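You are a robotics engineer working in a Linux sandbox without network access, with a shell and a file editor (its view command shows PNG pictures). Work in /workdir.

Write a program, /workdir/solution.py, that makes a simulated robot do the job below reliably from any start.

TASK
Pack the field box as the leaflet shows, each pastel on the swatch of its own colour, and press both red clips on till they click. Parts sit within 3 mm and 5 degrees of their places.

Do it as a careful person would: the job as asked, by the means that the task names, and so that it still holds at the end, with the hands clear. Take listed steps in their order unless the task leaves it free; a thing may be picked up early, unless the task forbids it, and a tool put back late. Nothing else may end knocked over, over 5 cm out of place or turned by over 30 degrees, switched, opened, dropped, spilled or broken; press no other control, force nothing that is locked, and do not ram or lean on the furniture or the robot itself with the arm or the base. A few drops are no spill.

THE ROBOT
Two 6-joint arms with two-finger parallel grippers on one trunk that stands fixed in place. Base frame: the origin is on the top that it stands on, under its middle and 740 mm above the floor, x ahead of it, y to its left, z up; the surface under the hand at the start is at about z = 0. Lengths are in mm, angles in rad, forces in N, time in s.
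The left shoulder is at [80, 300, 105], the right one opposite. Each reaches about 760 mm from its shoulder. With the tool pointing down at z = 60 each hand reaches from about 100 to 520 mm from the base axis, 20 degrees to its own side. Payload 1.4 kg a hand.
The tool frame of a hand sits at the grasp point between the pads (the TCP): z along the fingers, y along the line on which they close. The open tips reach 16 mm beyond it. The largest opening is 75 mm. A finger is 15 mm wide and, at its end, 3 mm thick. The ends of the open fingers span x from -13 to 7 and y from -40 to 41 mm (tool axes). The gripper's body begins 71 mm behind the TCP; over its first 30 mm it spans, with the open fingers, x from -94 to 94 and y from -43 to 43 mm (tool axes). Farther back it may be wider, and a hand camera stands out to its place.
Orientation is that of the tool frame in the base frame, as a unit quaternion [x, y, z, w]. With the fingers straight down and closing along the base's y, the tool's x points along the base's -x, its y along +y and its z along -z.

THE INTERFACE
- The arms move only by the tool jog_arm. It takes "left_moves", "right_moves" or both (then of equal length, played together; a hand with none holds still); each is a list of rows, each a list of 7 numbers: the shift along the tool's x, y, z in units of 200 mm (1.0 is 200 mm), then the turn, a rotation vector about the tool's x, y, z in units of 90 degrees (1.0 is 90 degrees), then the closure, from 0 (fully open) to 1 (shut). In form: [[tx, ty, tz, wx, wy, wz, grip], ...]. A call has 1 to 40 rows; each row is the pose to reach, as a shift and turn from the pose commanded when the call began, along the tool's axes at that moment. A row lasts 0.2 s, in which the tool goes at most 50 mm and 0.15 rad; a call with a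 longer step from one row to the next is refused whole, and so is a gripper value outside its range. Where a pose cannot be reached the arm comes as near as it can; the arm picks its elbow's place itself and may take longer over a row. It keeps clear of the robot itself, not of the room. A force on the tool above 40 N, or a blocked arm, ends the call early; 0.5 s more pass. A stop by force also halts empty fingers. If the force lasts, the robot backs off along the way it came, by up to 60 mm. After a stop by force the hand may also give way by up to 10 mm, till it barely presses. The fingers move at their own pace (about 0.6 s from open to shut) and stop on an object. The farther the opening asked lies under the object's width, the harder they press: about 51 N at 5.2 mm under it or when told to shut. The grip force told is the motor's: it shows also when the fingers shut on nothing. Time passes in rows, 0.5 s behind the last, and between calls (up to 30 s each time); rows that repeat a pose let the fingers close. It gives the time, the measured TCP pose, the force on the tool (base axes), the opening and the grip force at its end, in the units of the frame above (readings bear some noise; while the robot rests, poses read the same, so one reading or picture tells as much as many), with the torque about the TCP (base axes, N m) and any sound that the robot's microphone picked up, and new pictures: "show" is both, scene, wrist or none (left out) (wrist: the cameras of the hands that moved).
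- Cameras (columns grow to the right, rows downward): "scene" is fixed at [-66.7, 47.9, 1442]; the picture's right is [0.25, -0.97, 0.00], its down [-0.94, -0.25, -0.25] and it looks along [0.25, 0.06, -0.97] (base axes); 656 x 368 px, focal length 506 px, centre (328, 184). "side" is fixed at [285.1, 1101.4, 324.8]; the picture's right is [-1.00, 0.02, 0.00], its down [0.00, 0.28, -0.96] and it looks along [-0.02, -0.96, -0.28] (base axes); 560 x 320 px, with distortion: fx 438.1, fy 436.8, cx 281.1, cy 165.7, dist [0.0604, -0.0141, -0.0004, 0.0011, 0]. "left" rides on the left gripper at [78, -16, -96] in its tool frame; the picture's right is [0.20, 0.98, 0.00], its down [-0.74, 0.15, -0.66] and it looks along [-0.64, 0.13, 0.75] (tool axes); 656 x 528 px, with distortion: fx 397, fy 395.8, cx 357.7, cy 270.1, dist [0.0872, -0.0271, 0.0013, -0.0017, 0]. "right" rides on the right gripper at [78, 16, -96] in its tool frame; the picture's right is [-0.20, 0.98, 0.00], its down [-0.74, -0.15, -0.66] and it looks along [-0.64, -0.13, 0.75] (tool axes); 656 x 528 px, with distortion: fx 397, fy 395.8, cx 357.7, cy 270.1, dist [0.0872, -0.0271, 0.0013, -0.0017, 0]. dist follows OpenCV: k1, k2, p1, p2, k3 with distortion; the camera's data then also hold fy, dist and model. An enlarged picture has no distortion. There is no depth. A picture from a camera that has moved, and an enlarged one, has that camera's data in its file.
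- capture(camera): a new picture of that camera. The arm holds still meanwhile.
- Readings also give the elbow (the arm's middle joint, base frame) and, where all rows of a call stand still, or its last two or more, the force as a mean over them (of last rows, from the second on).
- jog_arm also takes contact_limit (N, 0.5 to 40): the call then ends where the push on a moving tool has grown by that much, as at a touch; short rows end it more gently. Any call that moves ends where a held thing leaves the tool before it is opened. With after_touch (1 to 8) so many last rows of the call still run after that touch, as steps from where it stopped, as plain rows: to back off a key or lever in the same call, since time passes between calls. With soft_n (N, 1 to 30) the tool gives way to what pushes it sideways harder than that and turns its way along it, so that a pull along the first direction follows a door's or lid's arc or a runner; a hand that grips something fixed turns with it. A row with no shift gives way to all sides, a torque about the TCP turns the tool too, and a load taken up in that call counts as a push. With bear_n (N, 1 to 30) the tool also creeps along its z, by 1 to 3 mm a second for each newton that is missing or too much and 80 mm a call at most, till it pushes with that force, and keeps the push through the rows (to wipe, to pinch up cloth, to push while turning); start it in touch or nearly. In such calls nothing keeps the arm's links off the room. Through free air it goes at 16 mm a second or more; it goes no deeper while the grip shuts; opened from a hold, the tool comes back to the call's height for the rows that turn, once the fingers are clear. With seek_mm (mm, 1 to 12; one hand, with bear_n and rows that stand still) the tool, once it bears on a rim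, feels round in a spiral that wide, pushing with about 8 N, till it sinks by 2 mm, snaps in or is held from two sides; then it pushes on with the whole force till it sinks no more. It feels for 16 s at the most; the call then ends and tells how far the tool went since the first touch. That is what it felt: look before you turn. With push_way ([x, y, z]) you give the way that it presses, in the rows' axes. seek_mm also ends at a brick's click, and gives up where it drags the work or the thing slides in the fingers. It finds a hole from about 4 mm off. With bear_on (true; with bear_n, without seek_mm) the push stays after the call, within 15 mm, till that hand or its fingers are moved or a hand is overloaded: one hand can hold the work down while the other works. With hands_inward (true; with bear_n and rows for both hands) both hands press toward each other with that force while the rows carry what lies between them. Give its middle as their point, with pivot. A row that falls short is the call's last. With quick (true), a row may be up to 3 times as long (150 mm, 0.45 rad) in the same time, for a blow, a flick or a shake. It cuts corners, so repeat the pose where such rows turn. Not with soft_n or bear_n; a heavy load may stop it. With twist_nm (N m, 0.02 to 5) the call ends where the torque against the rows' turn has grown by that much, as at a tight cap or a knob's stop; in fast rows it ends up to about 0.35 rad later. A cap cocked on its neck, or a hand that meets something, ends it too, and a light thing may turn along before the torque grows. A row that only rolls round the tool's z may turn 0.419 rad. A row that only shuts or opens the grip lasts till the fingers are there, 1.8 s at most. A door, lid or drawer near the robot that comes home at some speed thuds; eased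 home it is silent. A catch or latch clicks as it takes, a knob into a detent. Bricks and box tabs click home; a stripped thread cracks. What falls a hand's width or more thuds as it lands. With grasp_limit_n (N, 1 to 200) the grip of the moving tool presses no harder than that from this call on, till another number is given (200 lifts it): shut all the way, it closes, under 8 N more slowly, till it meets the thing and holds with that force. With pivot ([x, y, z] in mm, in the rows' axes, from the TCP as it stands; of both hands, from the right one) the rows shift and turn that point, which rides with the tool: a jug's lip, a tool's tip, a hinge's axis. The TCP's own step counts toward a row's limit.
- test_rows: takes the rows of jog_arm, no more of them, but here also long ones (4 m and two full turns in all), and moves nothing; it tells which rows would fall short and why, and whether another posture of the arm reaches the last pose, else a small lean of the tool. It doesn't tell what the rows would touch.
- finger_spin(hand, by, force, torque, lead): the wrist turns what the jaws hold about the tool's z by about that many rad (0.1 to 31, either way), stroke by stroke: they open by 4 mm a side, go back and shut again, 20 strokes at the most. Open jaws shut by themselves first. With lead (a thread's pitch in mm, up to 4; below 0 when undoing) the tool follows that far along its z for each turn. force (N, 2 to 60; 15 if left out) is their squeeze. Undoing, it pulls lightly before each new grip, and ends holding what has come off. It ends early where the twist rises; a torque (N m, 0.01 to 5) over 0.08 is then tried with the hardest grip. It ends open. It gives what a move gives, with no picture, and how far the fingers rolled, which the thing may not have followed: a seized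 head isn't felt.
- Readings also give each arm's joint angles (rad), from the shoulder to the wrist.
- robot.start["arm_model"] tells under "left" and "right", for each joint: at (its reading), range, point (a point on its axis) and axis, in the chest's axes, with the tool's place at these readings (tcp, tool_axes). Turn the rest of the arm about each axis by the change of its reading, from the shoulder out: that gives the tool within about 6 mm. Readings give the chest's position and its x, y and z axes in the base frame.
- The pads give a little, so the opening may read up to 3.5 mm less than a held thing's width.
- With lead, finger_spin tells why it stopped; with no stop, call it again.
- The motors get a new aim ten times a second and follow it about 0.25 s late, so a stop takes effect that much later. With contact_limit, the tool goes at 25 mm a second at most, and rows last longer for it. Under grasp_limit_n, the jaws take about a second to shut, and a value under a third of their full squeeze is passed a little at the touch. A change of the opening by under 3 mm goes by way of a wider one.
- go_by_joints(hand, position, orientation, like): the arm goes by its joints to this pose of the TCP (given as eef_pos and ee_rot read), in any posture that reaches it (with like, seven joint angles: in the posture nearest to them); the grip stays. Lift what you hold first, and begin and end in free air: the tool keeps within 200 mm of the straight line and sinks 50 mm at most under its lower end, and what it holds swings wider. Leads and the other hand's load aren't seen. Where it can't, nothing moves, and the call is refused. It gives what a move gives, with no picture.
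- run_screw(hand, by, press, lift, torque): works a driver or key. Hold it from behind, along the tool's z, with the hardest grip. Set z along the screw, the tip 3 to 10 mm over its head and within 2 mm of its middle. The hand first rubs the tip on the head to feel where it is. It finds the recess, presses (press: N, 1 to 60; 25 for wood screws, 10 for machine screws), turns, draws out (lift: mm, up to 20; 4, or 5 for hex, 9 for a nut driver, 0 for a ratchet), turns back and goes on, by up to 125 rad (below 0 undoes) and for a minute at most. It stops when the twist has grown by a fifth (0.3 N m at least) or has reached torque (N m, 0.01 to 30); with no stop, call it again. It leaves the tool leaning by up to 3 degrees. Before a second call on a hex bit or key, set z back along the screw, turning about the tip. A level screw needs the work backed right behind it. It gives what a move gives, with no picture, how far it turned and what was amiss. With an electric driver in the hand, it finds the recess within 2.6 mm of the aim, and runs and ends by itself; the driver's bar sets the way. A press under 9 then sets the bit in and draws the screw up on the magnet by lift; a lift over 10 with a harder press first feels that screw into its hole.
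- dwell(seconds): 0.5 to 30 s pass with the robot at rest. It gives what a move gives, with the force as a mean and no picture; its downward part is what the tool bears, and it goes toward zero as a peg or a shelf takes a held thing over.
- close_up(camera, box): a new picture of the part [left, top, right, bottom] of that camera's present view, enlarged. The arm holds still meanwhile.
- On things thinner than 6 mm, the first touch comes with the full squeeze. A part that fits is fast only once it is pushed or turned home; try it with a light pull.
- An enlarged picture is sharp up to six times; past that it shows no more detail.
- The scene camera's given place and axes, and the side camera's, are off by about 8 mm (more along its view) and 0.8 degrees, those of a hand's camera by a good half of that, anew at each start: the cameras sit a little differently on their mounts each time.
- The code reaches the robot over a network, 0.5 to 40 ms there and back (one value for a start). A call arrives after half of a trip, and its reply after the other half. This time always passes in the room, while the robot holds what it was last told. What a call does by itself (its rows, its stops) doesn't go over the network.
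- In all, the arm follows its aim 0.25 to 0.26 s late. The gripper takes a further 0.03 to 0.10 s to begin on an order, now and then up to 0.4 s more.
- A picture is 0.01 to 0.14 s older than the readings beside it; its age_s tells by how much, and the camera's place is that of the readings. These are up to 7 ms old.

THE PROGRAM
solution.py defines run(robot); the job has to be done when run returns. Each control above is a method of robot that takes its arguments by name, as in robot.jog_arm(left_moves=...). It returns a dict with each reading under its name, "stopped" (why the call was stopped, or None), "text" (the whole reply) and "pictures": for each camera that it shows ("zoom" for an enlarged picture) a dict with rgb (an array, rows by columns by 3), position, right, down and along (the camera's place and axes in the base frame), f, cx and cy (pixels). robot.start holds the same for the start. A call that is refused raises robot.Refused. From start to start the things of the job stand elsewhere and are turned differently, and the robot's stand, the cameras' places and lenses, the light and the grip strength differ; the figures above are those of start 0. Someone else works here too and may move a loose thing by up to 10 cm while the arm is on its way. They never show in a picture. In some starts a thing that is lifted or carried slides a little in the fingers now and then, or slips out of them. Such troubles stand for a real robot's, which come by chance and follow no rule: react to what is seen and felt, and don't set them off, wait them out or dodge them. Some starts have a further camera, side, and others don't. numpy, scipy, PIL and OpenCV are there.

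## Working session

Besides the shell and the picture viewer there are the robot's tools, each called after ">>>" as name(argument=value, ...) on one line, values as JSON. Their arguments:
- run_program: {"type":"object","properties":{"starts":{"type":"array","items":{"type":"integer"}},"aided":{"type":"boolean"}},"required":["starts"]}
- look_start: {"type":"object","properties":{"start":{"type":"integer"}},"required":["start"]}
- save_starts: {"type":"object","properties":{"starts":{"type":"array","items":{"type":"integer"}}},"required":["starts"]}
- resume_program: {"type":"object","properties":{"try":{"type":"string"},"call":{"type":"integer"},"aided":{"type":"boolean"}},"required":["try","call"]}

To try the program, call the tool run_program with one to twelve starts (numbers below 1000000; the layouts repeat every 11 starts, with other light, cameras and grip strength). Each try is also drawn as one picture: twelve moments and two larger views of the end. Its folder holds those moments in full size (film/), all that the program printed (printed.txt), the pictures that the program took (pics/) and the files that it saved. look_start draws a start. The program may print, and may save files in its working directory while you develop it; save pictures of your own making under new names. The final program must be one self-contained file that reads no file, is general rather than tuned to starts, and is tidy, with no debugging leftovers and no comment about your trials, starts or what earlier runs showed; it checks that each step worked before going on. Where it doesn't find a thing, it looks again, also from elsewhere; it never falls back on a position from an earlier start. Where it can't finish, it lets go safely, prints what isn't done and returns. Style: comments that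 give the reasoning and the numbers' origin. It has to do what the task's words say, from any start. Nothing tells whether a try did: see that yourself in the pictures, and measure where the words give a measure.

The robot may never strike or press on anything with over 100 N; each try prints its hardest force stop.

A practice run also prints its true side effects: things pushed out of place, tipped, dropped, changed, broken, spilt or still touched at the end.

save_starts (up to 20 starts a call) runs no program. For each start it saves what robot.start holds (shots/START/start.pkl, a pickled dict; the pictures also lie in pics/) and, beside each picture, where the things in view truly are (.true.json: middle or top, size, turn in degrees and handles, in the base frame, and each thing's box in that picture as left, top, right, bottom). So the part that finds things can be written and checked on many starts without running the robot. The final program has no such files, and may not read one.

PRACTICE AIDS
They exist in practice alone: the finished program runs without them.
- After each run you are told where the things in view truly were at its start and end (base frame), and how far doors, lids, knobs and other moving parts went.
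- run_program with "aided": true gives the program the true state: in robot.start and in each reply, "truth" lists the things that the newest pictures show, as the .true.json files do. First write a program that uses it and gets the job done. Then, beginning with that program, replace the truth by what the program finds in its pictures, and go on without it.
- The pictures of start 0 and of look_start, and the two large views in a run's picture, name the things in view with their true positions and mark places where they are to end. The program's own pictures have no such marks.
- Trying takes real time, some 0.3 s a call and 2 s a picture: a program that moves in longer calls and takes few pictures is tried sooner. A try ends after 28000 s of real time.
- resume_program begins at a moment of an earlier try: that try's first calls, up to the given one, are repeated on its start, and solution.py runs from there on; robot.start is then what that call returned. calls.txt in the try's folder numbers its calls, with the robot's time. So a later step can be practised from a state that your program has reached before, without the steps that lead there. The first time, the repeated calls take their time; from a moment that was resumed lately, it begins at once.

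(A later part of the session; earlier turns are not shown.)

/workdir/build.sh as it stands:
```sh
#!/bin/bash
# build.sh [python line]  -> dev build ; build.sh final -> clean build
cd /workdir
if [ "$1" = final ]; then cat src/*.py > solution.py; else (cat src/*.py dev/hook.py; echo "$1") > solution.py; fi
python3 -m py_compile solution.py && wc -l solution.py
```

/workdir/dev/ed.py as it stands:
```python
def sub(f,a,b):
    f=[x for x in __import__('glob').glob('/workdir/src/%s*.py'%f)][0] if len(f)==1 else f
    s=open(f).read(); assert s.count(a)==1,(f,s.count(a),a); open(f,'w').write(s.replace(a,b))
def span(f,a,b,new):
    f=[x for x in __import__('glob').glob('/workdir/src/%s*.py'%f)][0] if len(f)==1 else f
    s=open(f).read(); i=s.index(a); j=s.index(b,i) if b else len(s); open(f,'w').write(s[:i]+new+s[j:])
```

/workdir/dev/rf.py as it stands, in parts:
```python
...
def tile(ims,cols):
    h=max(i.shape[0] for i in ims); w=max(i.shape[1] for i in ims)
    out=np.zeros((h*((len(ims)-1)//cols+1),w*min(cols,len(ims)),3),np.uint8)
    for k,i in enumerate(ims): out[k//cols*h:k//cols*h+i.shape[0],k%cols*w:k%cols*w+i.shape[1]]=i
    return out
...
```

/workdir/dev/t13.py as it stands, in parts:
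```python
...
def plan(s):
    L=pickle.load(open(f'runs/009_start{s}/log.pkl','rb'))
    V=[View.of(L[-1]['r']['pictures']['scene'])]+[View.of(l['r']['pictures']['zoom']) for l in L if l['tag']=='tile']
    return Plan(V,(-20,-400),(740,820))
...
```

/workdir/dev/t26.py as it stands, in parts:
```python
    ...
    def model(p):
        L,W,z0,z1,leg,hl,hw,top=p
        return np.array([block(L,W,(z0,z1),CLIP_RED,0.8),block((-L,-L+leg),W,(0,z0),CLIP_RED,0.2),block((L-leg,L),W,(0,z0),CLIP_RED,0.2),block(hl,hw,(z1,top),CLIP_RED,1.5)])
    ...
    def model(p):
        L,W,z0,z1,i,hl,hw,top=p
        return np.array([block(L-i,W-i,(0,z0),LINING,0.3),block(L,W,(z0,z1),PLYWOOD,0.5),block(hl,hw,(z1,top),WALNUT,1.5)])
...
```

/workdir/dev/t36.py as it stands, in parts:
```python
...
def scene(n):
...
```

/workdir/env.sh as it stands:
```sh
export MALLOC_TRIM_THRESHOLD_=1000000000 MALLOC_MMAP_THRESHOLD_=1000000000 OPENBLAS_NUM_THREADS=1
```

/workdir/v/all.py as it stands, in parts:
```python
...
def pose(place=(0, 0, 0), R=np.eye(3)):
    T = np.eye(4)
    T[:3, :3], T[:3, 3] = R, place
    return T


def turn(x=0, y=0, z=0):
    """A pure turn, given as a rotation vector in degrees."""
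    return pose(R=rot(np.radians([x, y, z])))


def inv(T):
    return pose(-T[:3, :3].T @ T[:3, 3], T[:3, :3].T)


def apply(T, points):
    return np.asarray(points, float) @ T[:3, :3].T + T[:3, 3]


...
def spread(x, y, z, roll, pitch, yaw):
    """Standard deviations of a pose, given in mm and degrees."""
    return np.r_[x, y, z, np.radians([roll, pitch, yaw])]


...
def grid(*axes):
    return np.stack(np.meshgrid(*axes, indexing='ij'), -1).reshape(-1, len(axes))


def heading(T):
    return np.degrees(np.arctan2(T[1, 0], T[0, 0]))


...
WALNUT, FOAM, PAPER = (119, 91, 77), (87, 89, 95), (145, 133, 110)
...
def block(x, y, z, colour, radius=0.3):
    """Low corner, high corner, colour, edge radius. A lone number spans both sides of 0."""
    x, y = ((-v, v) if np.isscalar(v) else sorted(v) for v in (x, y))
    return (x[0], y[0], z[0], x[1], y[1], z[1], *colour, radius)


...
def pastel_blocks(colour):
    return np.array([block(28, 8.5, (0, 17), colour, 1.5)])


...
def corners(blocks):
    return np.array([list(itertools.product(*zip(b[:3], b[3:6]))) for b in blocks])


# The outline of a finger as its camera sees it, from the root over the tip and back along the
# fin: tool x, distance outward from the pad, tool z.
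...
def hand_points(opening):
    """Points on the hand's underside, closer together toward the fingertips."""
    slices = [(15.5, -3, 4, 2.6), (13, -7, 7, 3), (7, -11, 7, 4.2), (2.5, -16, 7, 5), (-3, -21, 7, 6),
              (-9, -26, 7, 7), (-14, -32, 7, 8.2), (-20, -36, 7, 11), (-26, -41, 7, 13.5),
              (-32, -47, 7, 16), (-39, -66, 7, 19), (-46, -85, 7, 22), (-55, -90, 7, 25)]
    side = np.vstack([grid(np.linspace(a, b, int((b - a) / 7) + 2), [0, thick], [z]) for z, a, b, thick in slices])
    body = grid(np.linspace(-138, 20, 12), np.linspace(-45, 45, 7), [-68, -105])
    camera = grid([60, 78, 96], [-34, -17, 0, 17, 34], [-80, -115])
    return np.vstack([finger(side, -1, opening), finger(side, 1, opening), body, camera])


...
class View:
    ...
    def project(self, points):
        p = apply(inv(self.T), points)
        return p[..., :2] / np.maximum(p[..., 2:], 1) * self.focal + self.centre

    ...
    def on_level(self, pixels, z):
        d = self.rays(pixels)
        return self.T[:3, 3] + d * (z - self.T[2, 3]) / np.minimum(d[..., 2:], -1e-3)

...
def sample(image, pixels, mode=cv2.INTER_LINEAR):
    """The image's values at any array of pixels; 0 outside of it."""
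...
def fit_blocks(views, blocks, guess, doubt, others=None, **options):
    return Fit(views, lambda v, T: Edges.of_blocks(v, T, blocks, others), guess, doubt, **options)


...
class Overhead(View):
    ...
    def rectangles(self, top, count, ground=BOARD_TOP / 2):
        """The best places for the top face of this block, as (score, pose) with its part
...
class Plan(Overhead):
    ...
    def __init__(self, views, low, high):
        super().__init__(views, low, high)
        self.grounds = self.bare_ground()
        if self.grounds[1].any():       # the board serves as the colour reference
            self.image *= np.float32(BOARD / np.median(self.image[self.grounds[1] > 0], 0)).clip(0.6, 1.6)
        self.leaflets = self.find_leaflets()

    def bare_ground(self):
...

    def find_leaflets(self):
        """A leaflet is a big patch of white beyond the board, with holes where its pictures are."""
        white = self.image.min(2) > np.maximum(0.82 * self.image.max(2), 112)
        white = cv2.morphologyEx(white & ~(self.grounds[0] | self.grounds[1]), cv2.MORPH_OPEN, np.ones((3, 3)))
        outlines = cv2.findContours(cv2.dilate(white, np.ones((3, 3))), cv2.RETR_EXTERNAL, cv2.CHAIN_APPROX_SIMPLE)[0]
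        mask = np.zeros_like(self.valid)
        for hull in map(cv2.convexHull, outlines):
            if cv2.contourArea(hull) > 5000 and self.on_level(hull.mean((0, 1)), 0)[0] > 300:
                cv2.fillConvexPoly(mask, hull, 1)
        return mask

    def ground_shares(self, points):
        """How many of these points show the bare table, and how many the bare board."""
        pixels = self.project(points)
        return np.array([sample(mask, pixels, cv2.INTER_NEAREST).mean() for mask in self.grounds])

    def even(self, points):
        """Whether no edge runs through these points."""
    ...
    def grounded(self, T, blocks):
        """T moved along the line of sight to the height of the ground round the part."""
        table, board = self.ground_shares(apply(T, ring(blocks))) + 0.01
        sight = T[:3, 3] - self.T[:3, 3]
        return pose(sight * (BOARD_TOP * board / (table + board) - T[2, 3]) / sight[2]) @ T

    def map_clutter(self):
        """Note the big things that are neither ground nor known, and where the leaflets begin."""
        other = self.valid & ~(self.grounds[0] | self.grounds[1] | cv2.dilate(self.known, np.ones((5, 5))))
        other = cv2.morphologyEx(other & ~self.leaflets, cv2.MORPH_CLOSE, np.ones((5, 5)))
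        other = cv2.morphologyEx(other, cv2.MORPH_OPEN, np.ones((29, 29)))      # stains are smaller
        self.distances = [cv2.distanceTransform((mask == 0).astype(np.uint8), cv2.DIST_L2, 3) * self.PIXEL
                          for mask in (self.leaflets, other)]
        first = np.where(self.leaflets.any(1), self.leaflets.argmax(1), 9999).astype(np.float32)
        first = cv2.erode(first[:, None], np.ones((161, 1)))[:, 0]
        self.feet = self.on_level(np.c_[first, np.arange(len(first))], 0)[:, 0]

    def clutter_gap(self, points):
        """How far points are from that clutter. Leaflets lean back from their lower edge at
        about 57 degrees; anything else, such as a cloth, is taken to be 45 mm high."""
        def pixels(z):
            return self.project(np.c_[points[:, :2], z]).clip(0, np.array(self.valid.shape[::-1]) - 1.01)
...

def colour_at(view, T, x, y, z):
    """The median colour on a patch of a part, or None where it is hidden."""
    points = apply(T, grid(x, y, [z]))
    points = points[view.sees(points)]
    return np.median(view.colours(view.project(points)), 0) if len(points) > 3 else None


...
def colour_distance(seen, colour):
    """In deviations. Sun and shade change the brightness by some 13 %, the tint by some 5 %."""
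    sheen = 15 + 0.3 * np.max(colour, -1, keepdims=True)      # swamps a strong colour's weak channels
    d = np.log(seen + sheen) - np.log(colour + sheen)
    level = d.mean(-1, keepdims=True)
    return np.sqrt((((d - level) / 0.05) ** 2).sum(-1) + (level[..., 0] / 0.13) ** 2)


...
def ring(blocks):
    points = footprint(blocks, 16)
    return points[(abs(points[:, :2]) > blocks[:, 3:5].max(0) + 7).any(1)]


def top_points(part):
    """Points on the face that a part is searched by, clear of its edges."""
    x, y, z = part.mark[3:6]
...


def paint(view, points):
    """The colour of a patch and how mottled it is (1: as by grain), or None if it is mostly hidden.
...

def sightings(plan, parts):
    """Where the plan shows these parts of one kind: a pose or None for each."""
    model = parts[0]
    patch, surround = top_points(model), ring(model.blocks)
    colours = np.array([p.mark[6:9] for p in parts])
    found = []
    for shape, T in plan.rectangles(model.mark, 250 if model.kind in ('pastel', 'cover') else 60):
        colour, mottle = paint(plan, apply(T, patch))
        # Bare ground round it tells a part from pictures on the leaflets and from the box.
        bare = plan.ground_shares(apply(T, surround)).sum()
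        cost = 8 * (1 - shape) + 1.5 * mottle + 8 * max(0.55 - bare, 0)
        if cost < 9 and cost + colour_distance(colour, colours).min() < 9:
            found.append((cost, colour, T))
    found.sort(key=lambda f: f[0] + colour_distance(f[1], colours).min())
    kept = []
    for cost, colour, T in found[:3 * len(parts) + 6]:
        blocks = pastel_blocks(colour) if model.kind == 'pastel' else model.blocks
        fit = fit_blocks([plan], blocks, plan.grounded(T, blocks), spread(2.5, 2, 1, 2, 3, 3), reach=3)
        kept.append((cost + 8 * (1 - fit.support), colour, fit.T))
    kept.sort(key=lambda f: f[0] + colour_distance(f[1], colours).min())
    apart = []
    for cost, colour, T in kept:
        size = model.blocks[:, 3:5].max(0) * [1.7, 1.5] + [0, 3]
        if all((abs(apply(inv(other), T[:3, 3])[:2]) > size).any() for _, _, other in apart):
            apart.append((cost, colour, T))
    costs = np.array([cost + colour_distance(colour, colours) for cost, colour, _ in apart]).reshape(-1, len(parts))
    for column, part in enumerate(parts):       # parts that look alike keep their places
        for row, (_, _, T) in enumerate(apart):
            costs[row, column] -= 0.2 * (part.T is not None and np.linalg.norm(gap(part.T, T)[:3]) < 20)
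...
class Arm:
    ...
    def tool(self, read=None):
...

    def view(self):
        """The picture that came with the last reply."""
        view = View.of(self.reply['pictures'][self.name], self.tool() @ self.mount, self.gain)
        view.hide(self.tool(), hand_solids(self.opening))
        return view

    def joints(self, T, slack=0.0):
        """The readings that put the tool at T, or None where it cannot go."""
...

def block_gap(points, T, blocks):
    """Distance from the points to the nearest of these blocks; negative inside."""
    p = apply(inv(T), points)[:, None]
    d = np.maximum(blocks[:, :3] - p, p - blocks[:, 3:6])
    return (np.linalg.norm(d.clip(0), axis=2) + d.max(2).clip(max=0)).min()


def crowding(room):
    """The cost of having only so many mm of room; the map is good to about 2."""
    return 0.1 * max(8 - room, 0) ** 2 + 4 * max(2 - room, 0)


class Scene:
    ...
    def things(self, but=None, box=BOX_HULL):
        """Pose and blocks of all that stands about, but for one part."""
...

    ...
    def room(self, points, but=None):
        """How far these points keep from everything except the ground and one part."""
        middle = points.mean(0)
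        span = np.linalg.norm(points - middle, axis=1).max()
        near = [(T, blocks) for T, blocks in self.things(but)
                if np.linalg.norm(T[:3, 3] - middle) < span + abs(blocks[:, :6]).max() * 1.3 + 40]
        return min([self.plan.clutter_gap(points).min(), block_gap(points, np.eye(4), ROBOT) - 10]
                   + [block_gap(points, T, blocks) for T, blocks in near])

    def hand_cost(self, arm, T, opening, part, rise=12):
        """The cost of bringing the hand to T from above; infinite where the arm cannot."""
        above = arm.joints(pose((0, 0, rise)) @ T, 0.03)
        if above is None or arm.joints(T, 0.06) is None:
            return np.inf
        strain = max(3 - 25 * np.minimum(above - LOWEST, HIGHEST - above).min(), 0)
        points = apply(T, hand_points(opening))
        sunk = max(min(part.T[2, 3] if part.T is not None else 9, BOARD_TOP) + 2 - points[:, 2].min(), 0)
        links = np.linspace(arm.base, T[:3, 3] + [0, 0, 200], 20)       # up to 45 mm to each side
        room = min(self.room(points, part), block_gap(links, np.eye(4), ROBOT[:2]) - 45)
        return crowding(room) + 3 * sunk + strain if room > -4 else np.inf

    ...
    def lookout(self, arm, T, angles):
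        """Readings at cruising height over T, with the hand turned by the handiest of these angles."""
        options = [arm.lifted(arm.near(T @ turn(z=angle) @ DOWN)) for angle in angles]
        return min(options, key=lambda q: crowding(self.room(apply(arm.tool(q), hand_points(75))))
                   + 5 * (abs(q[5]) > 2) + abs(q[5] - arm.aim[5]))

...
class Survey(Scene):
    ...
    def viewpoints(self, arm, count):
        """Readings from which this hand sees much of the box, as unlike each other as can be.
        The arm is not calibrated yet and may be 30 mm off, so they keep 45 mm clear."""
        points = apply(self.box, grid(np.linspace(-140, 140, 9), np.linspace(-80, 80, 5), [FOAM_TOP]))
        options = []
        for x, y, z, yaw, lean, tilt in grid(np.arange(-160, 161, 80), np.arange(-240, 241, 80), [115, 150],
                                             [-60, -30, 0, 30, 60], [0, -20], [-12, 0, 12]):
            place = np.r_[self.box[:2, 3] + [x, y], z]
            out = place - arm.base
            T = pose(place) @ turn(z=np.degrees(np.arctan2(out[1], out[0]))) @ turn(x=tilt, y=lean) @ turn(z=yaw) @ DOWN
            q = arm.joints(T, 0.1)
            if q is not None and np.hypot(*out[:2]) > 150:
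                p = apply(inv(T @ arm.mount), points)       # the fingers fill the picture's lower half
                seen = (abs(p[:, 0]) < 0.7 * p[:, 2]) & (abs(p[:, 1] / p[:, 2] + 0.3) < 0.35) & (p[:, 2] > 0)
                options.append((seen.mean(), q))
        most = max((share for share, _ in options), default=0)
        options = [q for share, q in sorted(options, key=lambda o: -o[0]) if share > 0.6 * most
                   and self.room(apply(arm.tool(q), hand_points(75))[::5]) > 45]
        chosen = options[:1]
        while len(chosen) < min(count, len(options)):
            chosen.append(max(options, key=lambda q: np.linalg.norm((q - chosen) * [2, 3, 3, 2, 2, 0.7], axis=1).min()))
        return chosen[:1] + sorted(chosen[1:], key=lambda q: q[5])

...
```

```bash
cd /workdir; cat dev/t36.py; cat dev/t37.py; cat dev/rf.py; cat dev/ed.py; cat dev/ov.sh dev/tr.sh; ls shots runs; ls shots/1/pics
```

```text
from rf import *
g=load(); globals().update({k:v for k,v in g.items() if k[0]!='_'})
def rd(f):
    p=json.load(open(f[:-4]+'.json')); p['rgb']=cv2.imread(f)[...,::-1].copy(); return p
def scene(n):
    class R: start=pickle.load(open(f'/workdir/shots/{n%11}/start.pkl','rb'))
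    j=Job(R)
    if n>=11:
        F=sorted(glob.glob(f'/workdir/runs/009_start{n}/pics/*.png')); k=max(i for i,f in enumerate(F) if 'scene' in f)
        V=[View.of(rd(F[k]))]; V+=[View.of(rd(f),V[0].T) for f in F[k+1:] if 'zoom' in f]
    else:
        d,L=loadrun(f'015_start{n}'); s=[l for l in L if l[0]=='survey'][1]; V=scene_views(g,d,L,s[1])
    j.photograph=lambda low,high,enlarged=True:Plan(V,low,high)
    for a in j.arms: a.rest=lambda *a:None
    j.survey(kinds=()); j.read_swatches()
    # align with the truth by the box
    t=json.load(open(glob.glob(f'/workdir/shots/{n%11}/pics/*scene.true.json')[0]))['things']; b=[x for x in t if 'box' in x['name']][0]
    true=pose((*b['centre'][:2],8 if b['tilt']==0 else 13))@turn(z=b['yaw']); mid=(0,0,FOAM_TOP)
    ch=pose(apply(true,mid))@turn(z=heading(true)-heading(j.box))@pose(-apply(j.box,mid))
    for v in V: v.T=ch@v.T
    j.box=true if b['tilt']==0 else true@turn(y=5.,x=-2); j.survey()
    return j,t
if __name__=='__main__':
  for n in map(int,sys.argv[1:]):
    j,t=scene(n); P=np.array([x['centre'][:2] for x in t]); o=[]
    for p in j.parts:
        if p.T is None: o.append('MISSING '+p.name); continue
        e=np.linalg.norm(P-p.T[:2,3],axis=1).min()
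        if p.kind in('pastel','cover') and e>9: o.append('OFF %s %.0f'%(p.name,e))
        if j.pinned(p): o.append('PINNED '+p.name)
        c,a,gr=j.best_grasp(p,j.arms,p.T,False,80)
        if c>8:
            R=(p.T@gr.reach) if a else None
            o.append('%s(%d,%d) c%.0f'%(p.name[:6],*p.T[:2,3],c)+(' s%d lean%.0f room%.0f'%(gr.side,np.degrees(np.arccos(-R[2,2])),j.room(apply(R,hand_points(gr.opening)),p)) if a else ''))
        if p.kind=='divider': p.T=None; p.packed=True
    print(n,'; '.join(o),flush=True)
from t36 import *
ims=[]
for n,name in ((12,'orange'),(17,'red'),(18,None),(19,None)):
    j,t=scene(n); P=j.plan; img=P.raw[...,::-1].copy(); img[P.distances[1]==0]//=2; img[P.distances[0]==0]//=np.array([1,2,2],np.uint8)
    for T,b in j.things(): cv2.polylines(img,[cv2.convexHull(P.project(apply(T,corners(b))).reshape(-1,2).astype(np.int32))],True,(0,255,255),1)
    ims.append(np.rot90(img)[:,150:].copy())
    if not name: continue
    p=[p for p in j.parts if p.name.startswith(name)][0]; a=j.arms[1]; rows=[]
    for gr in j.grasps['pastel']:
        T=p.T@gr.reach
        if a.joints(pose((0,0,12))@T,0.03) is None or a.joints(T,.06) is None: continue
        pts=apply(T,hand_points(gr.opening)); gaps=[block_gap(pts,Tt,b) for Tt,b in j.things(p)]
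        rows.append((round(gr.cost),gr.side,gr.pitch,round(np.degrees(np.arccos(-T[2,2]))),'clut %.0f'%P.clutter_gap(pts).min(),'thing %.0f'%min(gaps),'low %.0f'%pts[:,2].min()))
    print(n,heading(p.T),len(rows)); [print('  ',*r) for r in rows[:7]]
cv2.imwrite('/workdir/v/a.jpg',tile(ims,2))
"""replay fits: rf.py RUN out.png call[,call..] [scale]"""
from lib import *
def loadrun(run):
    d=glob.glob(f'/workdir/runs/{run}*')[0] if not os.path.isdir(run) else run
    L=pickle.load(open(d+'/log.pkl','rb')); names=[p['_file'] for l in L if l[0]=='call' for k,p in sorted(l[4].get('pictures',{}).items())]
    files=sorted(glob.glob(d+'/pics/*.png'),key=lambda f:(int(os.path.basename(f).split('_')[0]),f))
    if len(names)!=len(files): print('pics mismatch',len(names),len(files))
    FILES[d]=dict(zip(names,files)); return d,L
FILES={}
def pic(d,meta):
    p=dict(meta); p['rgb']=cv2.imread(FILES[d][meta['_file']])[...,::-1].copy(); return p
def mkview(g,d,a):
    v=g['View'].of(pic(d,a['meta']),a['T'],a['gain']); v.solids=list(a['solids']); return v
def six(d): return '(%.1f %.1f %.1f | %.1f %.1f %.1f)'%(*d[:3],*np.degrees(d[3:]))
def refit(g,d,a,**o):
    v=mkview(g,d,a); return v,g['fit_blocks']([v],a['blocks'],a['guess'],a['doubt'],a['others'],**{**a['o'],**o})
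def tile(ims,cols):
    h=max(i.shape[0] for i in ims); w=max(i.shape[1] for i in ims)
    out=np.zeros((h*((len(ims)-1)//cols+1),w*min(cols,len(ims)),3),np.uint8)
    for k,i in enumerate(ims): out[k//cols*h:k//cols*h+i.shape[0],k%cols*w:k%cols*w+i.shape[1]]=i
    return out
if __name__=='__main__':
    g=load('abcde'); d,L=loadrun(sys.argv[1]); sc=float(sys.argv[3]) if len(sys.argv)>3 else 1; ims=[]
    for n in map(int,sys.argv[2].split(',')):
        img=None
        for l in L:
            if l[0]=='fit' and l[1]==n:
                v,f=refit(g,d,l[3]); print(n,l[2],'%.2f was %.2f'%(f.support,l[3]['support']),six(g['gap'](l[3]['guess'],f.T)))
                img=show(g,v,[f],sc,img)
        if img is None: img=cv2.resize(cv2.imread([f for k,f in FILES[d].items() if k.startswith(f'{n:03d}_')][0]),None,fx=sc,fy=sc)
        img=img[:int(430*sc)].copy(); cv2.putText(img,str(n),(5,20),0,.7,(255,255,255),2); ims.append(img)
    cv2.imwrite('/workdir/v/r.png',tile(ims,max(1,int(2000/ims[0].shape[1]))))
def scene_views(g,d,L,n,fix=np.eye(4)):
    """views of the last scene capture at or before call n"""
    C=[l for l in L if l[0]=='call' and l[1]<=n]; k=max(i for i,l in enumerate(C) if l[2]=='capture'); V=[]
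    for l in C[k:]:
        if l[2] not in('capture','close_up'): break
        p=pic(d,list(l[4]['pictures'].values())[0]); V.append(g['View'].of(p,V[0].T if V else fix@g['camera_pose'](p)))
    return V
def sub(f,a,b):
    f=[x for x in __import__('glob').glob('/workdir/src/%s*.py'%f)][0] if len(f)==1 else f
    s=open(f).read(); assert s.count(a)==1,(f,s.count(a),a); open(f,'w').write(s.replace(a,b))
def span(f,a,b,new):
    f=[x for x in __import__('glob').glob('/workdir/src/%s*.py'%f)][0] if len(f)==1 else f
    s=open(f).read(); i=s.index(a); j=s.index(b,i) if b else len(s); open(f,'w').write(s[:i]+new+s[j:])
#!/bin/bash
# overview of a run: setbacks, surveys with missing parts, sounds, doubtful seats
for r in "$@"; do for d in /workdir/runs/$r*; do echo "== $(basename $d) $(tail -2 $d/printed.txt | tr '\n' ' ' | cut -c1-150)"; awk '/SETBACK|SOUND|Traceback|Error|MISSED|HUNT/ {print substr($0,1,110)} /survey box/ && !/missing \[\]/ && !/divider 1.*divider 2.*pink/ {print substr($0,1,140)} /SEATED/ {if ($NF>1.9) print}' $d/trace.txt; done; done
#!/bin/bash
# tr.sh run from to
awk -v a=$2 -v b=$3 '{n=substr($1,2,length($1)-2)+0; if(n>=a&&n<=b)print}' /workdir/runs/$1*/trace.txt | grep -v "rest<" | sed -E 's/ sd \([^)]*\)//; s/ t[0-9]+\.[0-9]$//; s/<[a-z_]+ / /; s/\. +/ /g' | cut -c1-${4:-135}
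runs:
002_start0
003_start0
004_start0
005_start0
006_start0
007_start0
008_start0
009_start11
009_start12
009_start13
009_start14
009_start15
009_start16
009_start17
009_start18
009_start19
009_start20
009_start21
010_start0
011_start0
012_start0
013_start0
014_start0
015_start1
015_start2
015_start3
015_start4

shots:
0
1
10
2
3
4
5
6
7
8
9
000_left.json
000_left.png
000_left.true.json
000_right.json
000_right.png
000_right.true.json
000_scene.json
000_scene.png
000_scene.true.json
000_side.json
000_side.png
000_side.true.json
```

View /workdir/shots/1/pics/000_scene.png

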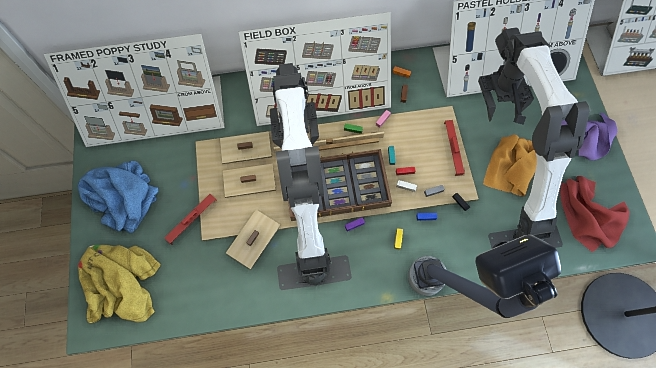

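```bash
cd /workdir/dev; . ../env.sh; cat > t39.py <<'E'
from t36 import *
ims=[]
for n in range(11,22):
    j,t=scene(n); P=j.plan; img=P.raw[...,::-1].copy()
    for h in cv2.findContours(P.leaflets,cv2.RETR_EXTERNAL,cv2.CHAIN_APPROX_SIMPLE)[0]:
        h=cv2.convexHull(h); a=cv2.approxPolyDP(h,8,True); cv2.polylines(img,[a],True,(0,0,255),2)
        print(n,P.on_level(a[:,0],0)[:,:2].round().astype(int).tolist())
    ims.append(cv2.resize(np.rot90(img)[:300].copy(),None,fx=.6,fy=.6))
    pickle.dump([(v.raw,v.focal,v.centre,v.T,v.valid) for v in [P]],open(f'/tmp/plan{n}.pkl','wb'))
cv2.imwrite('/workdir/v/a.jpg',tile(ims,3))
E
time python3 t39.py
```

```text
11 [[713, -195], [751, -242], [751, -449], [546, -449], [546, -195]]
11 [[751, 393], [751, -114], [538, -82], [537, 343]]
11 [[686, 854], [732, 510], [549, 507], [546, 854]]
12 [[729, -193], [753, -254], [753, -449], [542, -449], [543, -192]]
12 [[753, 426], [753, -59], [540, -14], [541, 412]]
12 [[726, 848], [753, 801], [753, 536], [731, 512], [551, 511], [554, 848]]
13 [[726, -191], [750, -239], [750, -496], [552, -496], [550, -191]]
13 [[750, 449], [750, -39], [544, -13], [536, 413]]
13 [[750, 800], [750, 558], [705, 514], [543, 511], [542, 800]]
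14 [[733, -186], [751, -389], [672, -452], [543, -452], [545, -189]]
14 [[538, 412], [751, 431], [751, -76], [537, -11]]
14 [[751, 850], [751, 546], [709, 511], [546, 511], [547, 850]]
15 [[728, -195], [753, -251], [753, -450], [550, -450], [549, -194]]
15 [[753, 456], [753, -45], [545, -16], [536, 410]]
15 [[753, 839], [751, 563], [713, 511], [546, 508], [544, 852]]
16 [[728, -192], [701, -450], [547, -450], [546, -192]]
16 [[750, 450], [750, -53], [542, -14], [537, 410]]
16 [[744, 851], [749, 562], [712, 512], [549, 509], [547, 851]]
17 [[723, -188], [743, -313], [743, -449], [545, -452], [543, -191]]
17 [[536, 412], [626, 428], [743, 251], [743, -96], [536, -12]]
18 [[725, -191], [750, -245], [726, -448], [545, -448], [545, -191]]
18 [[750, 439], [750, -47], [540, -13], [537, 410]]
18 [[747, 849], [750, 548], [708, 510], [547, 509], [547, 846]]
19 [[715, -193], [751, -238], [751, -447], [543, -447], [544, -191]]
19 [[751, 413], [751, -73], [530, -39], [534, 384]]
19 [[751, 849], [749, 547], [724, 509], [548, 508], [548, 849]]
20 [[729, -196], [750, -289], [750, -415], [720, -451], [551, -453], [550, -198]]
20 [[537, 410], [750, 397], [750, -91], [539, -15]]
20 [[750, 844], [750, 508], [545, 508], [543, 844]]
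21 [[737, -194], [752, -255], [752, -450], [548, -450], [547, -194]]
21 [[537, 410], [752, 425], [752, -66], [537, -11]]
21 [[713, 847], [752, 795], [752, 532], [719, 509], [545, 509], [545, 847]]
real	3m57.515s
user	3m50.948s
sys	0m1.813s
```

View /workdir/v/a.jpg

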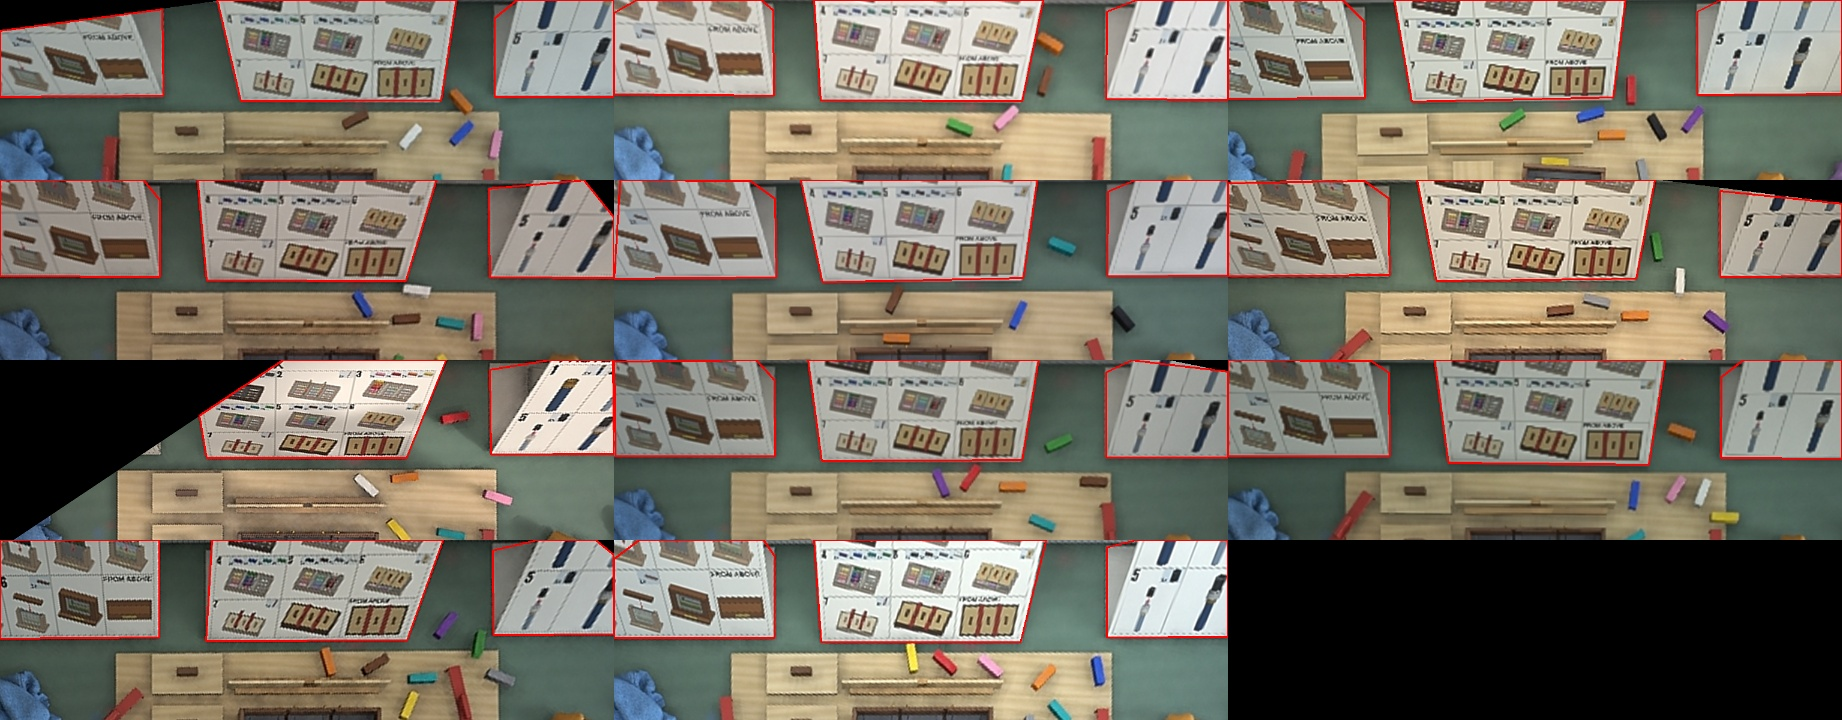

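```bash
cd /workdir; . ./env.sh; PYTHONPATH=dev python3 - <<'E'
from ed import *
sub('d',"        self.leaflets = self.find_leaflets()\n","        self.stands = []        # pose and blocks of the leaflets and of the wall behind them\n        self.find_leaflets()\n")
span('d','    def find_leaflets(self):','    def ground_shares','''    def find_leaflets(self):
        """A leaflet is a big patch of white beyond the board, with holes where its pictures are.
        It is 300 mm high and leans back by 33 degrees from its lower edge, toward a wall."""
        white = self.image.min(2) > np.maximum(0.82 * self.image.max(2), 112)
        white = cv2.morphologyEx(white & ~(self.grounds[0] | self.grounds[1]), cv2.MORPH_OPEN, np.ones((3, 3)))
        outlines = cv2.findContours(cv2.dilate(white, np.ones((3, 3))), cv2.RETR_EXTERNAL, cv2.CHAIN_APPROX_SIMPLE)[0]
        for hull in map(cv2.convexHull, outlines):
            if cv2.contourArea(hull) > 5000 and self.on_level(hull.mean((0, 1)), 0)[0] > 300:
                cv2.fillConvexPoly(self.leaflets, hull, 1)
                outline = self.on_level(cv2.approxPolyDP(hull, 6, True)[:, 0], 0)
                foot = outline[outline[:, 0] < outline[:, 0].min() + 25]
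                T = pose((foot[:, 0].mean(), 0, 0))
                sheet = block((0, 150), (foot[:, 1].min(), foot[:, 1].max()), (0, 300), PAPER)
                self.stands += [(T @ turn(y=33), np.array([sheet])),
                                (T, np.array([block((175, 400), 2000, (0, 1000), PAPER)]))]

''')
span('d','    def map_clutter(self):','def colour_at','''    def map_clutter(self):
        """Note how far it is to the big things that are neither ground nor known."""
        other = self.valid & ~(self.grounds[0] | self.grounds[1] | cv2.dilate(self.known, np.ones((5, 5))))
        other = cv2.morphologyEx(other & ~self.leaflets, cv2.MORPH_CLOSE, np.ones((5, 5)))
        other = cv2.morphologyEx(other, cv2.MORPH_OPEN, np.ones((29, 29)))      # stains are smaller
        self.clutter = cv2.distanceTransform((other == 0).astype(np.uint8), cv2.DIST_L2, 3) * self.PIXEL

    def clutter_gap(self, points):
        """How far points keep from the leaflets and from that clutter: cloths, 45 mm high."""
        pixels = self.project(points * [1, 1, 0]).clip(0, np.array(self.valid.shape[::-1]) - 1.01)
        return min([np.maximum(sample(self.clutter, pixels), points[:, 2] - 45).min()]
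                   + [block_gap(points, T, blocks) for T, blocks in self.stands])


''')
span('f','def block_gap','def crowding','')
sub('b','''# The outline of a finger as''','''def block_gap(points, T, blocks):
    """Distance from the points to the nearest of these blocks; negative inside."""
    p = apply(inv(T), points)[:, None]
    d = np.maximum(blocks[:, :3] - p, p - blocks[:, 3:6])
    return (np.linalg.norm(d.clip(0), axis=2) + d.max(2).clip(max=0)).min()


# The outline of a finger as''')
sub('b','''    body = grid(np.linspace(-138, 20, 12), np.linspace(-45, 45, 7), [-68, -105])
    camera = grid([60, 78, 96], [-34, -17, 0, 17, 34], [-80, -115])
''','''    body = grid(np.linspace(-96, 20, 9), np.linspace(-45, 45, 7), [-68, -105])
    camera = grid([62, 78, 94], [-30, -15, 0, 15, 30], [-80, -112])
''')
sub('f','self.plan.clutter_gap(points).min()','self.plan.clutter_gap(points)')
sub('e','''    def view(self):''','''    def body(self, q, opening):
        """Points on the hand, and on the wrist's motor, which stands out and does not roll."""
        return np.vstack([apply(self.tool(q), hand_points(opening)),
                          apply(self.tool(np.r_[q[:5], 0]), grid([-145, -110], [-35, 0, 35], [-110, -175]))])

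    def view(self):''')
sub('f','''        above = arm.joints(pose((0, 0, rise)) @ T, 0.03)
        if above is None or arm.joints(T, 0.06) is None:
''','''        q, above = arm.joints(T, 0.06), arm.joints(pose((0, 0, rise)) @ T, 0.03)
        if q is None or above is None:
''')
sub('f',"points = apply(T, hand_points(opening))","points = arm.body(q, opening)")
sub('f',"self.room(apply(arm.tool(q), hand_points(75)))","self.room(arm.body(q, 75))")
sub('g',"self.room(apply(arm.tool(q), hand_points(75))[::5])","self.room(arm.body(q, 75)[::3])")
sub('dev/hook.py',"img[P.distances[1]==0]//=2; img[P.distances[0]==0]//=","img[P.clutter==0]//=2; img[P.leaflets>0]//=")
sub('dev/t37.py',"img[P.distances[1]==0]//=2; img[P.distances[0]==0]//=","img[P.clutter==0]//=2; img[P.leaflets>0]//=")
sub('dev/t37.py',"P.clutter_gap(pts).min()","P.clutter_gap(pts)")
E
cd dev; (python3 t36.py 11 12 13 14 15 16 > /tmp/a.txt 2>&1 & python3 t36.py 17 18 19 20 21 2 > /tmp/b.txt 2>&1; wait); cat /tmp/a.txt /tmp/b.txt
```

```text
11 
12 orange(652,-69) c24 s180 lean42 room3; brown (575,-61) c8 s0 lean32 room14
13 divide(438,289) c20 s0 lean3 room-1; PINNED teal pastel
14 
15 teal p(606,-93) c12 s180 lean28 room9
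16 green (604,-54) c10 s180 lean32 room5
17 red pa(620,-110) c15 s90 lean39 room13
18 MISSING divider 2
19 orange(593,-107) c8 s180 lean22 room14; MISSING purple pastel; brown (138,215) c18 s180 lean31 room3
20 
21 
2 PINNED teal pastel
```

```bash
cd /workdir/dev; . ../env.sh; cat > t39.py <<'E'
from t36 import *
ims=[]
for n in (18,19):
    j,t=scene(n); P=j.plan; img=P.raw[...,::-1].copy(); img[P.clutter==0]//=2
    for T,b in j.things(): cv2.polylines(img,[cv2.convexHull(P.project(apply(T,corners(b))).reshape(-1,2).astype(np.int32))],True,(0,255,255),1)
    ims.append(np.rot90(img)[100:,200:].copy())
cv2.imwrite('/workdir/v/a.jpg',tile(ims,2))
E
python3 t39.py
```

```text
(no output)
```

View /workdir/v/a.jpg

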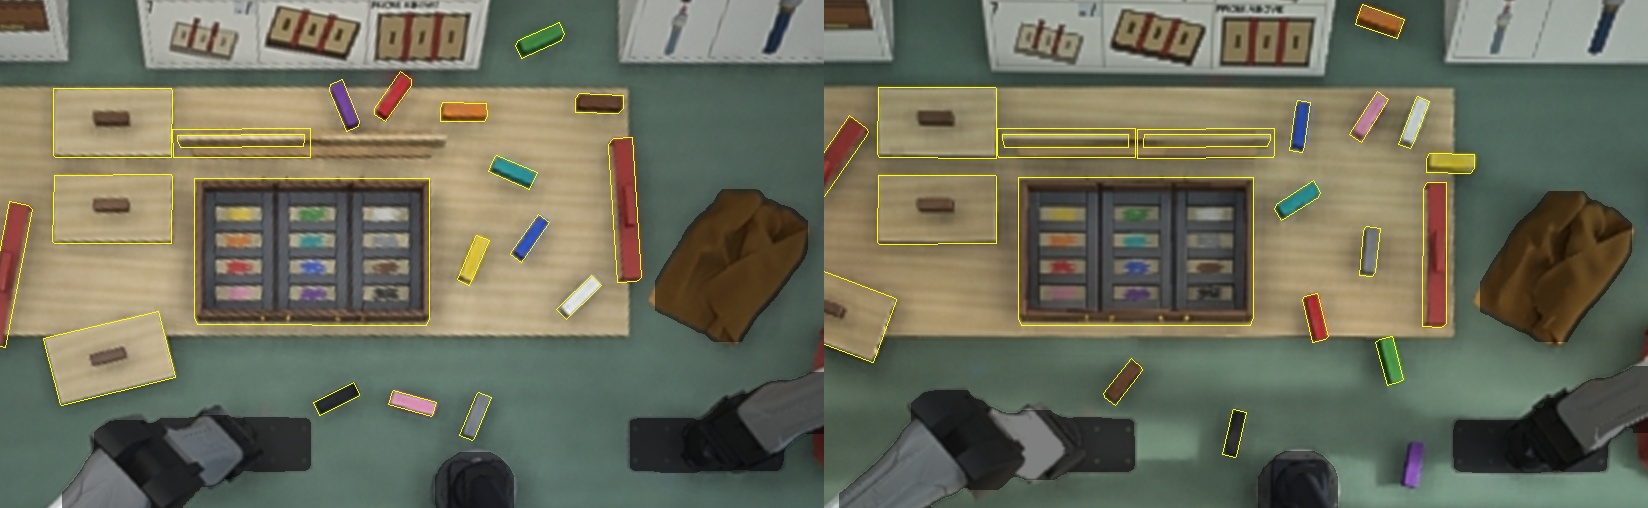

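```bash
cd /workdir/dev; . ../env.sh; cat > t39.py <<'E'
from t36 import *
import t36
G=t36.g
so=G['sightings']
def sg(plan,parts):
    r=so(plan,parts); model=parts[0]
    if model.kind==KIND:
        patch, surround = top_points(model), ring(model.blocks); colours = np.array([p.mark[6:9] for p in parts])
        for k,(shape, T) in enumerate(plan.rectangles(model.mark, 250 if model.kind in ('pastel', 'cover') else 60)):
            if np.linalg.norm(T[:2,3]-AT)<RAD:
                colour, mottle = paint(plan, apply(T, patch)); bare = plan.ground_shares(apply(T, surround)).sum()
                f=fit_blocks([plan], pastel_blocks(colour) if KIND=='pastel' else model.blocks, plan.grounded(T, model.blocks), spread(2.5, 2, 1, 2, 3, 3), reach=3)
                print(k,T[:2,3].round(),round(heading(T)),'shape %.2f mottle %.1f bare %.2f'%(shape,mottle,bare),None if colour is None else (colour.round(),colour_distance(colour,colours).min().round(1)),'sup %.2f'%f.support,f.T[:3,3].round())
    return r
G['sightings']=sg
KIND,AT,RAD='divider',(438,200),130; scene(18)
KIND,AT,RAD='pastel',(45,-135),30; scene(19)
E
python3 t39.py
```

```text
0 [439. 288.] -91 shape 0.86 mottle 1.3 bare 0.75 (array([208., 183., 149.], dtype=float32), np.float64(0.5)) sup 0.90 [439. 288.   8.]
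1 [433. 286.] -86 shape 0.79 mottle 6.7 bare 0.88 (array([113.,  93.,  67.], dtype=float32), np.float64(3.6)) sup 0.91 [438. 288.   9.]
2 [425. 132.] -98 shape 0.78 mottle 2.5 bare 0.72 (array([135., 110.,  76.], dtype=float32), np.float64(3.2)) sup 0.51 [423. 129.   8.]
4 [434. 112.] -94 shape 0.74 mottle 6.0 bare 0.84 (array([140., 119.,  87.], dtype=float32), np.float64(2.6)) sup 0.88 [438. 111.   9.]
7 [522. 185.] -115 shape 0.71 mottle 6.8 bare 0.41 (array([127., 119., 106.], dtype=float32), np.float64(2.7)) sup 0.17 [522. 184.   5.]
8 [519. 252.] -108 shape 0.71 mottle 9.3 bare 0.62 (array([93., 93., 81.], dtype=float32), np.float64(4.0)) sup 0.23 [519. 251.   5.]
9 [508. 166.] -17 shape 0.70 mottle 7.6 bare 0.45 (array([108.,  82., 110.], dtype=float32), np.float64(5.3)) sup 0.19 [509. 164.   7.]
10 [523. 158.] -118 shape 0.70 mottle 7.3 bare 0.43 (array([105.,  83.,  77.], dtype=float32), np.float64(3.8)) sup 0.16 [522. 160.   6.]
12 [522. 141.] -14 shape 0.70 mottle 5.9 bare 0.45 (array([152., 130., 146.], dtype=float32), np.float64(3.5)) sup 0.22 [521. 138.   7.]
13 [441. 131.] -86 shape 0.69 mottle 3.1 bare 0.64 (array([163., 135.,  97.], dtype=float32), np.float64(2.4)) sup 0.85 [439. 132.   8.]
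15 [445. 291.] -96 shape 0.69 mottle 2.7 bare 0.72 (array([167., 146., 110.], dtype=float32), np.float64(1.7)) sup 0.90 [439. 288.   7.]
16 [520. 120.] 0 shape 0.68 mottle 5.5 bare 0.42 (array([100.,  87.,  80.], dtype=float32), np.float64(3.8)) sup 0.24 [515. 124.   6.]
17 [503. 100.] -29 shape 0.68 mottle 4.7 bare 0.49 (array([146.,  70.,  61.], dtype=float32), np.float64(6.3)) sup 0.26 [505.  99.   8.]
19 [504. 157.] -10 shape 0.68 mottle 4.9 bare 0.50 (array([109.,  85.,  94.], dtype=float32), np.float64(4.2)) sup 0.12 [503. 159.   7.]
21 [430. 216.] -72 shape 0.68 mottle 4.6 bare 0.56 (array([141., 116.,  84.], dtype=float32), np.float64(2.8)) sup 0.27 [432. 215.   8.]
22 [423. 109.] -77 shape 0.67 mottle 4.5 bare 0.72 (array([150., 124.,  91.], dtype=float32), np.float64(2.5)) sup 0.29 [424. 111.   8.]
24 [511. 117.] 0 shape 0.67 mottle 6.0 bare 0.45 (array([149., 103.,  78.], dtype=float32), np.float64(3.8)) sup 0.18 [512. 117.   8.]
25 [433. 297.] -82 shape 0.67 mottle 5.1 bare 0.78 (array([131., 113.,  84.], dtype=float32), np.float64(2.7)) sup 0.87 [438. 299.   9.]
26 [514. 100.] -74 shape 0.67 mottle 7.2 bare 0.50 (array([90., 83., 76.], dtype=float32), np.float64(4.2)) sup 0.17 [518. 101.   6.]
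28 [502. 177.] -163 shape 0.67 mottle 3.5 bare 0.51 (array([104.,  80.,  76.], dtype=float32), np.float64(3.9)) sup 0.18 [498. 180.   7.]
32 [423. 116.] -84 shape 0.66 mottle 3.1 bare 0.72 (array([143., 115.,  80.], dtype=float32), np.float64(3.1)) sup 0.47 [423. 114.   8.]
35 [430. 268.] -84 shape 0.66 mottle 3.4 bare 0.75 (array([131., 110.,  79.], dtype=float32), np.float64(3.0)) sup 0.36 [433. 270.   8.]
37 [508. 199.] -134 shape 0.66 mottle 6.3 bare 0.50 (array([109.,  91., 114.], dtype=float32), np.float64(4.9)) sup 0.18 [511. 203.   6.]
45 [518. 112.] -170 shape 0.65 mottle 5.1 bare 0.45 (array([143., 101.,  81.], dtype=float32), np.float64(3.5)) sup 0.20 [517. 112.   8.]
47 [517. 132.] -12 shape 0.65 mottle 6.9 bare 0.41 (array([132., 122., 105.], dtype=float32), np.float64(2.4)) sup 0.28 [513. 131.   7.]
50 [507. 107.] -36 shape 0.65 mottle 6.3 bare 0.35 (array([110.,  99.,  90.], dtype=float32), np.float64(3.3)) sup 0.22 [504. 109.   8.]
51 [408. 294.] -115 shape 0.65 mottle 5.2 bare 0.56 (array([149., 130.,  99.], dtype=float32), np.float64(2.1)) sup 0.27 [408. 293.   8.]
52 [415. 272.] -91 shape 0.65 mottle 1.7 bare 0.66 (array([128., 103.,  70.], dtype=float32), np.float64(3.6)) sup 0.47 [421. 270.   9.]
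53 [524. 152.] -115 shape 0.65 mottle 6.5 bare 0.47 (array([120.,  77.,  68.], dtype=float32), np.float64(4.4)) sup 0.20 [524. 153.   6.]
54 [496.  89.] -58 shape 0.65 mottle 5.5 bare 0.59 (array([147.,  77.,  77.], dtype=float32), np.float64(5.3)) sup 0.16 [495.  85.   7.]
56 [516. 188.] -118 shape 0.64 mottle 6.9 bare 0.45 (array([149., 138., 107.], dtype=float32), np.float64(1.8)) sup 0.19 [516. 189.   6.]
9 [  34. -147.] -7 shape 0.73 mottle 3.7 bare 1.00 (array([147.,  91., 198.], dtype=float32), np.float64(1.5)) sup 0.86 [  35. -149.    0.]
136 [  35. -132.] -14 shape 0.54 mottle 2.5 bare 0.73 (array([64., 75., 74.], dtype=float32), np.float64(3.0)) sup 0.37 [  36. -130.   -0.]
```

```bash
cd /workdir; . ./env.sh; PYTHONPATH=dev python3 - <<'E'
from ed import *
span('d','def sightings(plan, parts):',"    apart = []",'''def sightings(plan, parts):
    """Where the plan shows these parts of one kind: a pose or None for each."""
    model = parts[0]
    patch, surround = top_points(model), ring(model.blocks)
    colours = np.array([p.mark[6:9] for p in parts])
    found = []
    for shape, T in plan.rectangles(model.mark, 250 if model.kind in ('pastel', 'cover') else 60):
        colour, mottle = paint(plan, apply(T, patch))
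        # Bare ground round it tells a part from pictures on the leaflets and from the box.
        cost = 8 * (1 - shape) + 8 * max(0.55 - plan.ground_shares(apply(T, surround)).sum(), 0)
        if colour is not None:
            found.append((cost + min(mottle, 3) + min(colour_distance(colour, colours).min(), 3), cost, colour, T))
    kept = []
    for _, cost, colour, T in sorted(found, key=lambda f: f[0])[:3 * len(parts) + 10]:
        blocks = pastel_blocks(colour) if model.kind == 'pastel' else model.blocks
        fit = fit_blocks([plan], blocks, plan.grounded(T, blocks), spread(2.5, 2, 1, 2, 3, 3), reach=3)
        colour, mottle = paint(plan, apply(fit.T, patch))
        if colour is not None:
            kept.append((cost + 1.5 * mottle + 8 * (1 - fit.support), colour, fit.T))
    kept.sort(key=lambda f: f[0] + colour_distance(f[1], colours).min())
''')
E
cd dev; cat > t39.py <<'E'
from t36 import *
import t36
G=t36.g
lsa=G['linear_sum_assignment']
def l2(c):
    r,k=lsa(c)
    if (c[-1]==11).all():
        n=c.shape[1]; rest=[i for i in range(len(c)-n) if i not in r]
        print('   n%d worst true %.1f'%(n,c[r,k].max()),'best false %.1f'%(c[rest].min() if rest else 99),end=';')
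    return r,k
G['linear_sum_assignment']=l2
for n in map(int,sys.argv[1:]):
    print(n,end=''); j,t=scene(n); P=np.array([x['centre'][:2] for x in t])
    for p in j.parts:
        if p.T is None: print(' MISSING',p.name,end='')
        elif p.kind in('pastel','cover') and np.linalg.norm(P-p.T[:2,3],axis=1).min()>9: print(' OFF',p.name,end='')
    print(flush=True)
E
(python3 t39.py 11 12 13 14 15 16 1 3 > /tmp/a.txt 2>&1 & python3 t39.py 17 18 19 20 21 2 4 > /tmp/b.txt 2>&1; wait); cat /tmp/a.txt /tmp/b.txt
```

```text
11   n3 worst true 5.8 best false 12.8;   n2 worst true 6.3 best false 16.3;   n2 worst true 4.7 best false 10.0;   n12 worst true 6.9 best false 11.3;
12   n3 worst true 5.0 best false 12.8;   n2 worst true 6.6 best false 15.8;   n2 worst true 4.4 best false 9.7;   n12 worst true 7.7 best false 8.9;
13   n3 worst true 5.0 best false 13.1;   n2 worst true 6.1 best false 15.5;   n2 worst true 4.3 best false 8.9;   n12 worst true 7.5 best false 10.1;
14   n3 worst true 4.8 best false 12.6;   n2 worst true 7.4 best false 13.3;   n2 worst true 4.9 best false 10.2;   n12 worst true 6.4 best false 10.6;
15   n3 worst true 5.3 best false 13.1;   n2 worst true 6.1 best false 16.0;   n2 worst true 3.4 best false 10.0;   n12 worst true 6.0 best false 10.2;
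16   n3 worst true 5.2 best false 9.7;   n2 worst true 7.2 best false 14.8;   n2 worst true 4.9 best false 11.8;   n12 worst true 5.9 best false 9.8;
1   n3 worst true 3.5 best false 12.9;   n2 worst true 4.1 best false 15.3;   n2 worst true 3.3 best false 7.9;   n12 worst true 3.7 best false 10.8;
3   n3 worst true 3.4 best false 11.6;   n2 worst true 5.7 best false 16.3;   n2 worst true 2.8 best false 6.2;   n12 worst true 8.6 best false 9.5;
17   n3 worst true 3.9 best false 12.1;   n2 worst true 8.3 best false 14.4;   n2 worst true 4.3 best false 7.9;   n12 worst true 7.1 best false 10.8;
18   n3 worst true 4.8 best false 13.8;   n2 worst true 7.0 best false 15.5;   n2 worst true 4.9 best false 9.5;   n12 worst true 5.9 best false 9.3;
19   n3 worst true 5.5 best false 13.7;   n2 worst true 7.9 best false 14.2;   n2 worst true 5.2 best false 9.8;   n12 worst true 10.0 best false 11.9;
20   n3 worst true 4.1 best false 11.2;   n2 worst true 6.2 best false 16.3;   n2 worst true 4.7 best false 6.4;   n12 worst true 5.9 best false 9.7;
21   n3 worst true 4.0 best false 11.6;   n2 worst true 6.3 best false 16.7;   n2 worst true 2.9 best false 8.4;   n12 worst true 5.7 best false 8.6;
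2   n3 worst true 2.4 best false 12.8;   n2 worst true 4.1 best false 14.9;   n2 worst true 2.7 best false 6.2;   n12 worst true 7.3 best false 11.2;
4   n3 worst true 3.7 best false 12.8;   n2 worst true 4.9 best false 15.0;   n2 worst true 4.5 best false 6.6;   n12 worst true 4.9 best false 10.4;
```

```bash
cd /workdir; ./build.sh ""
```

```text
1816 solution.py
```

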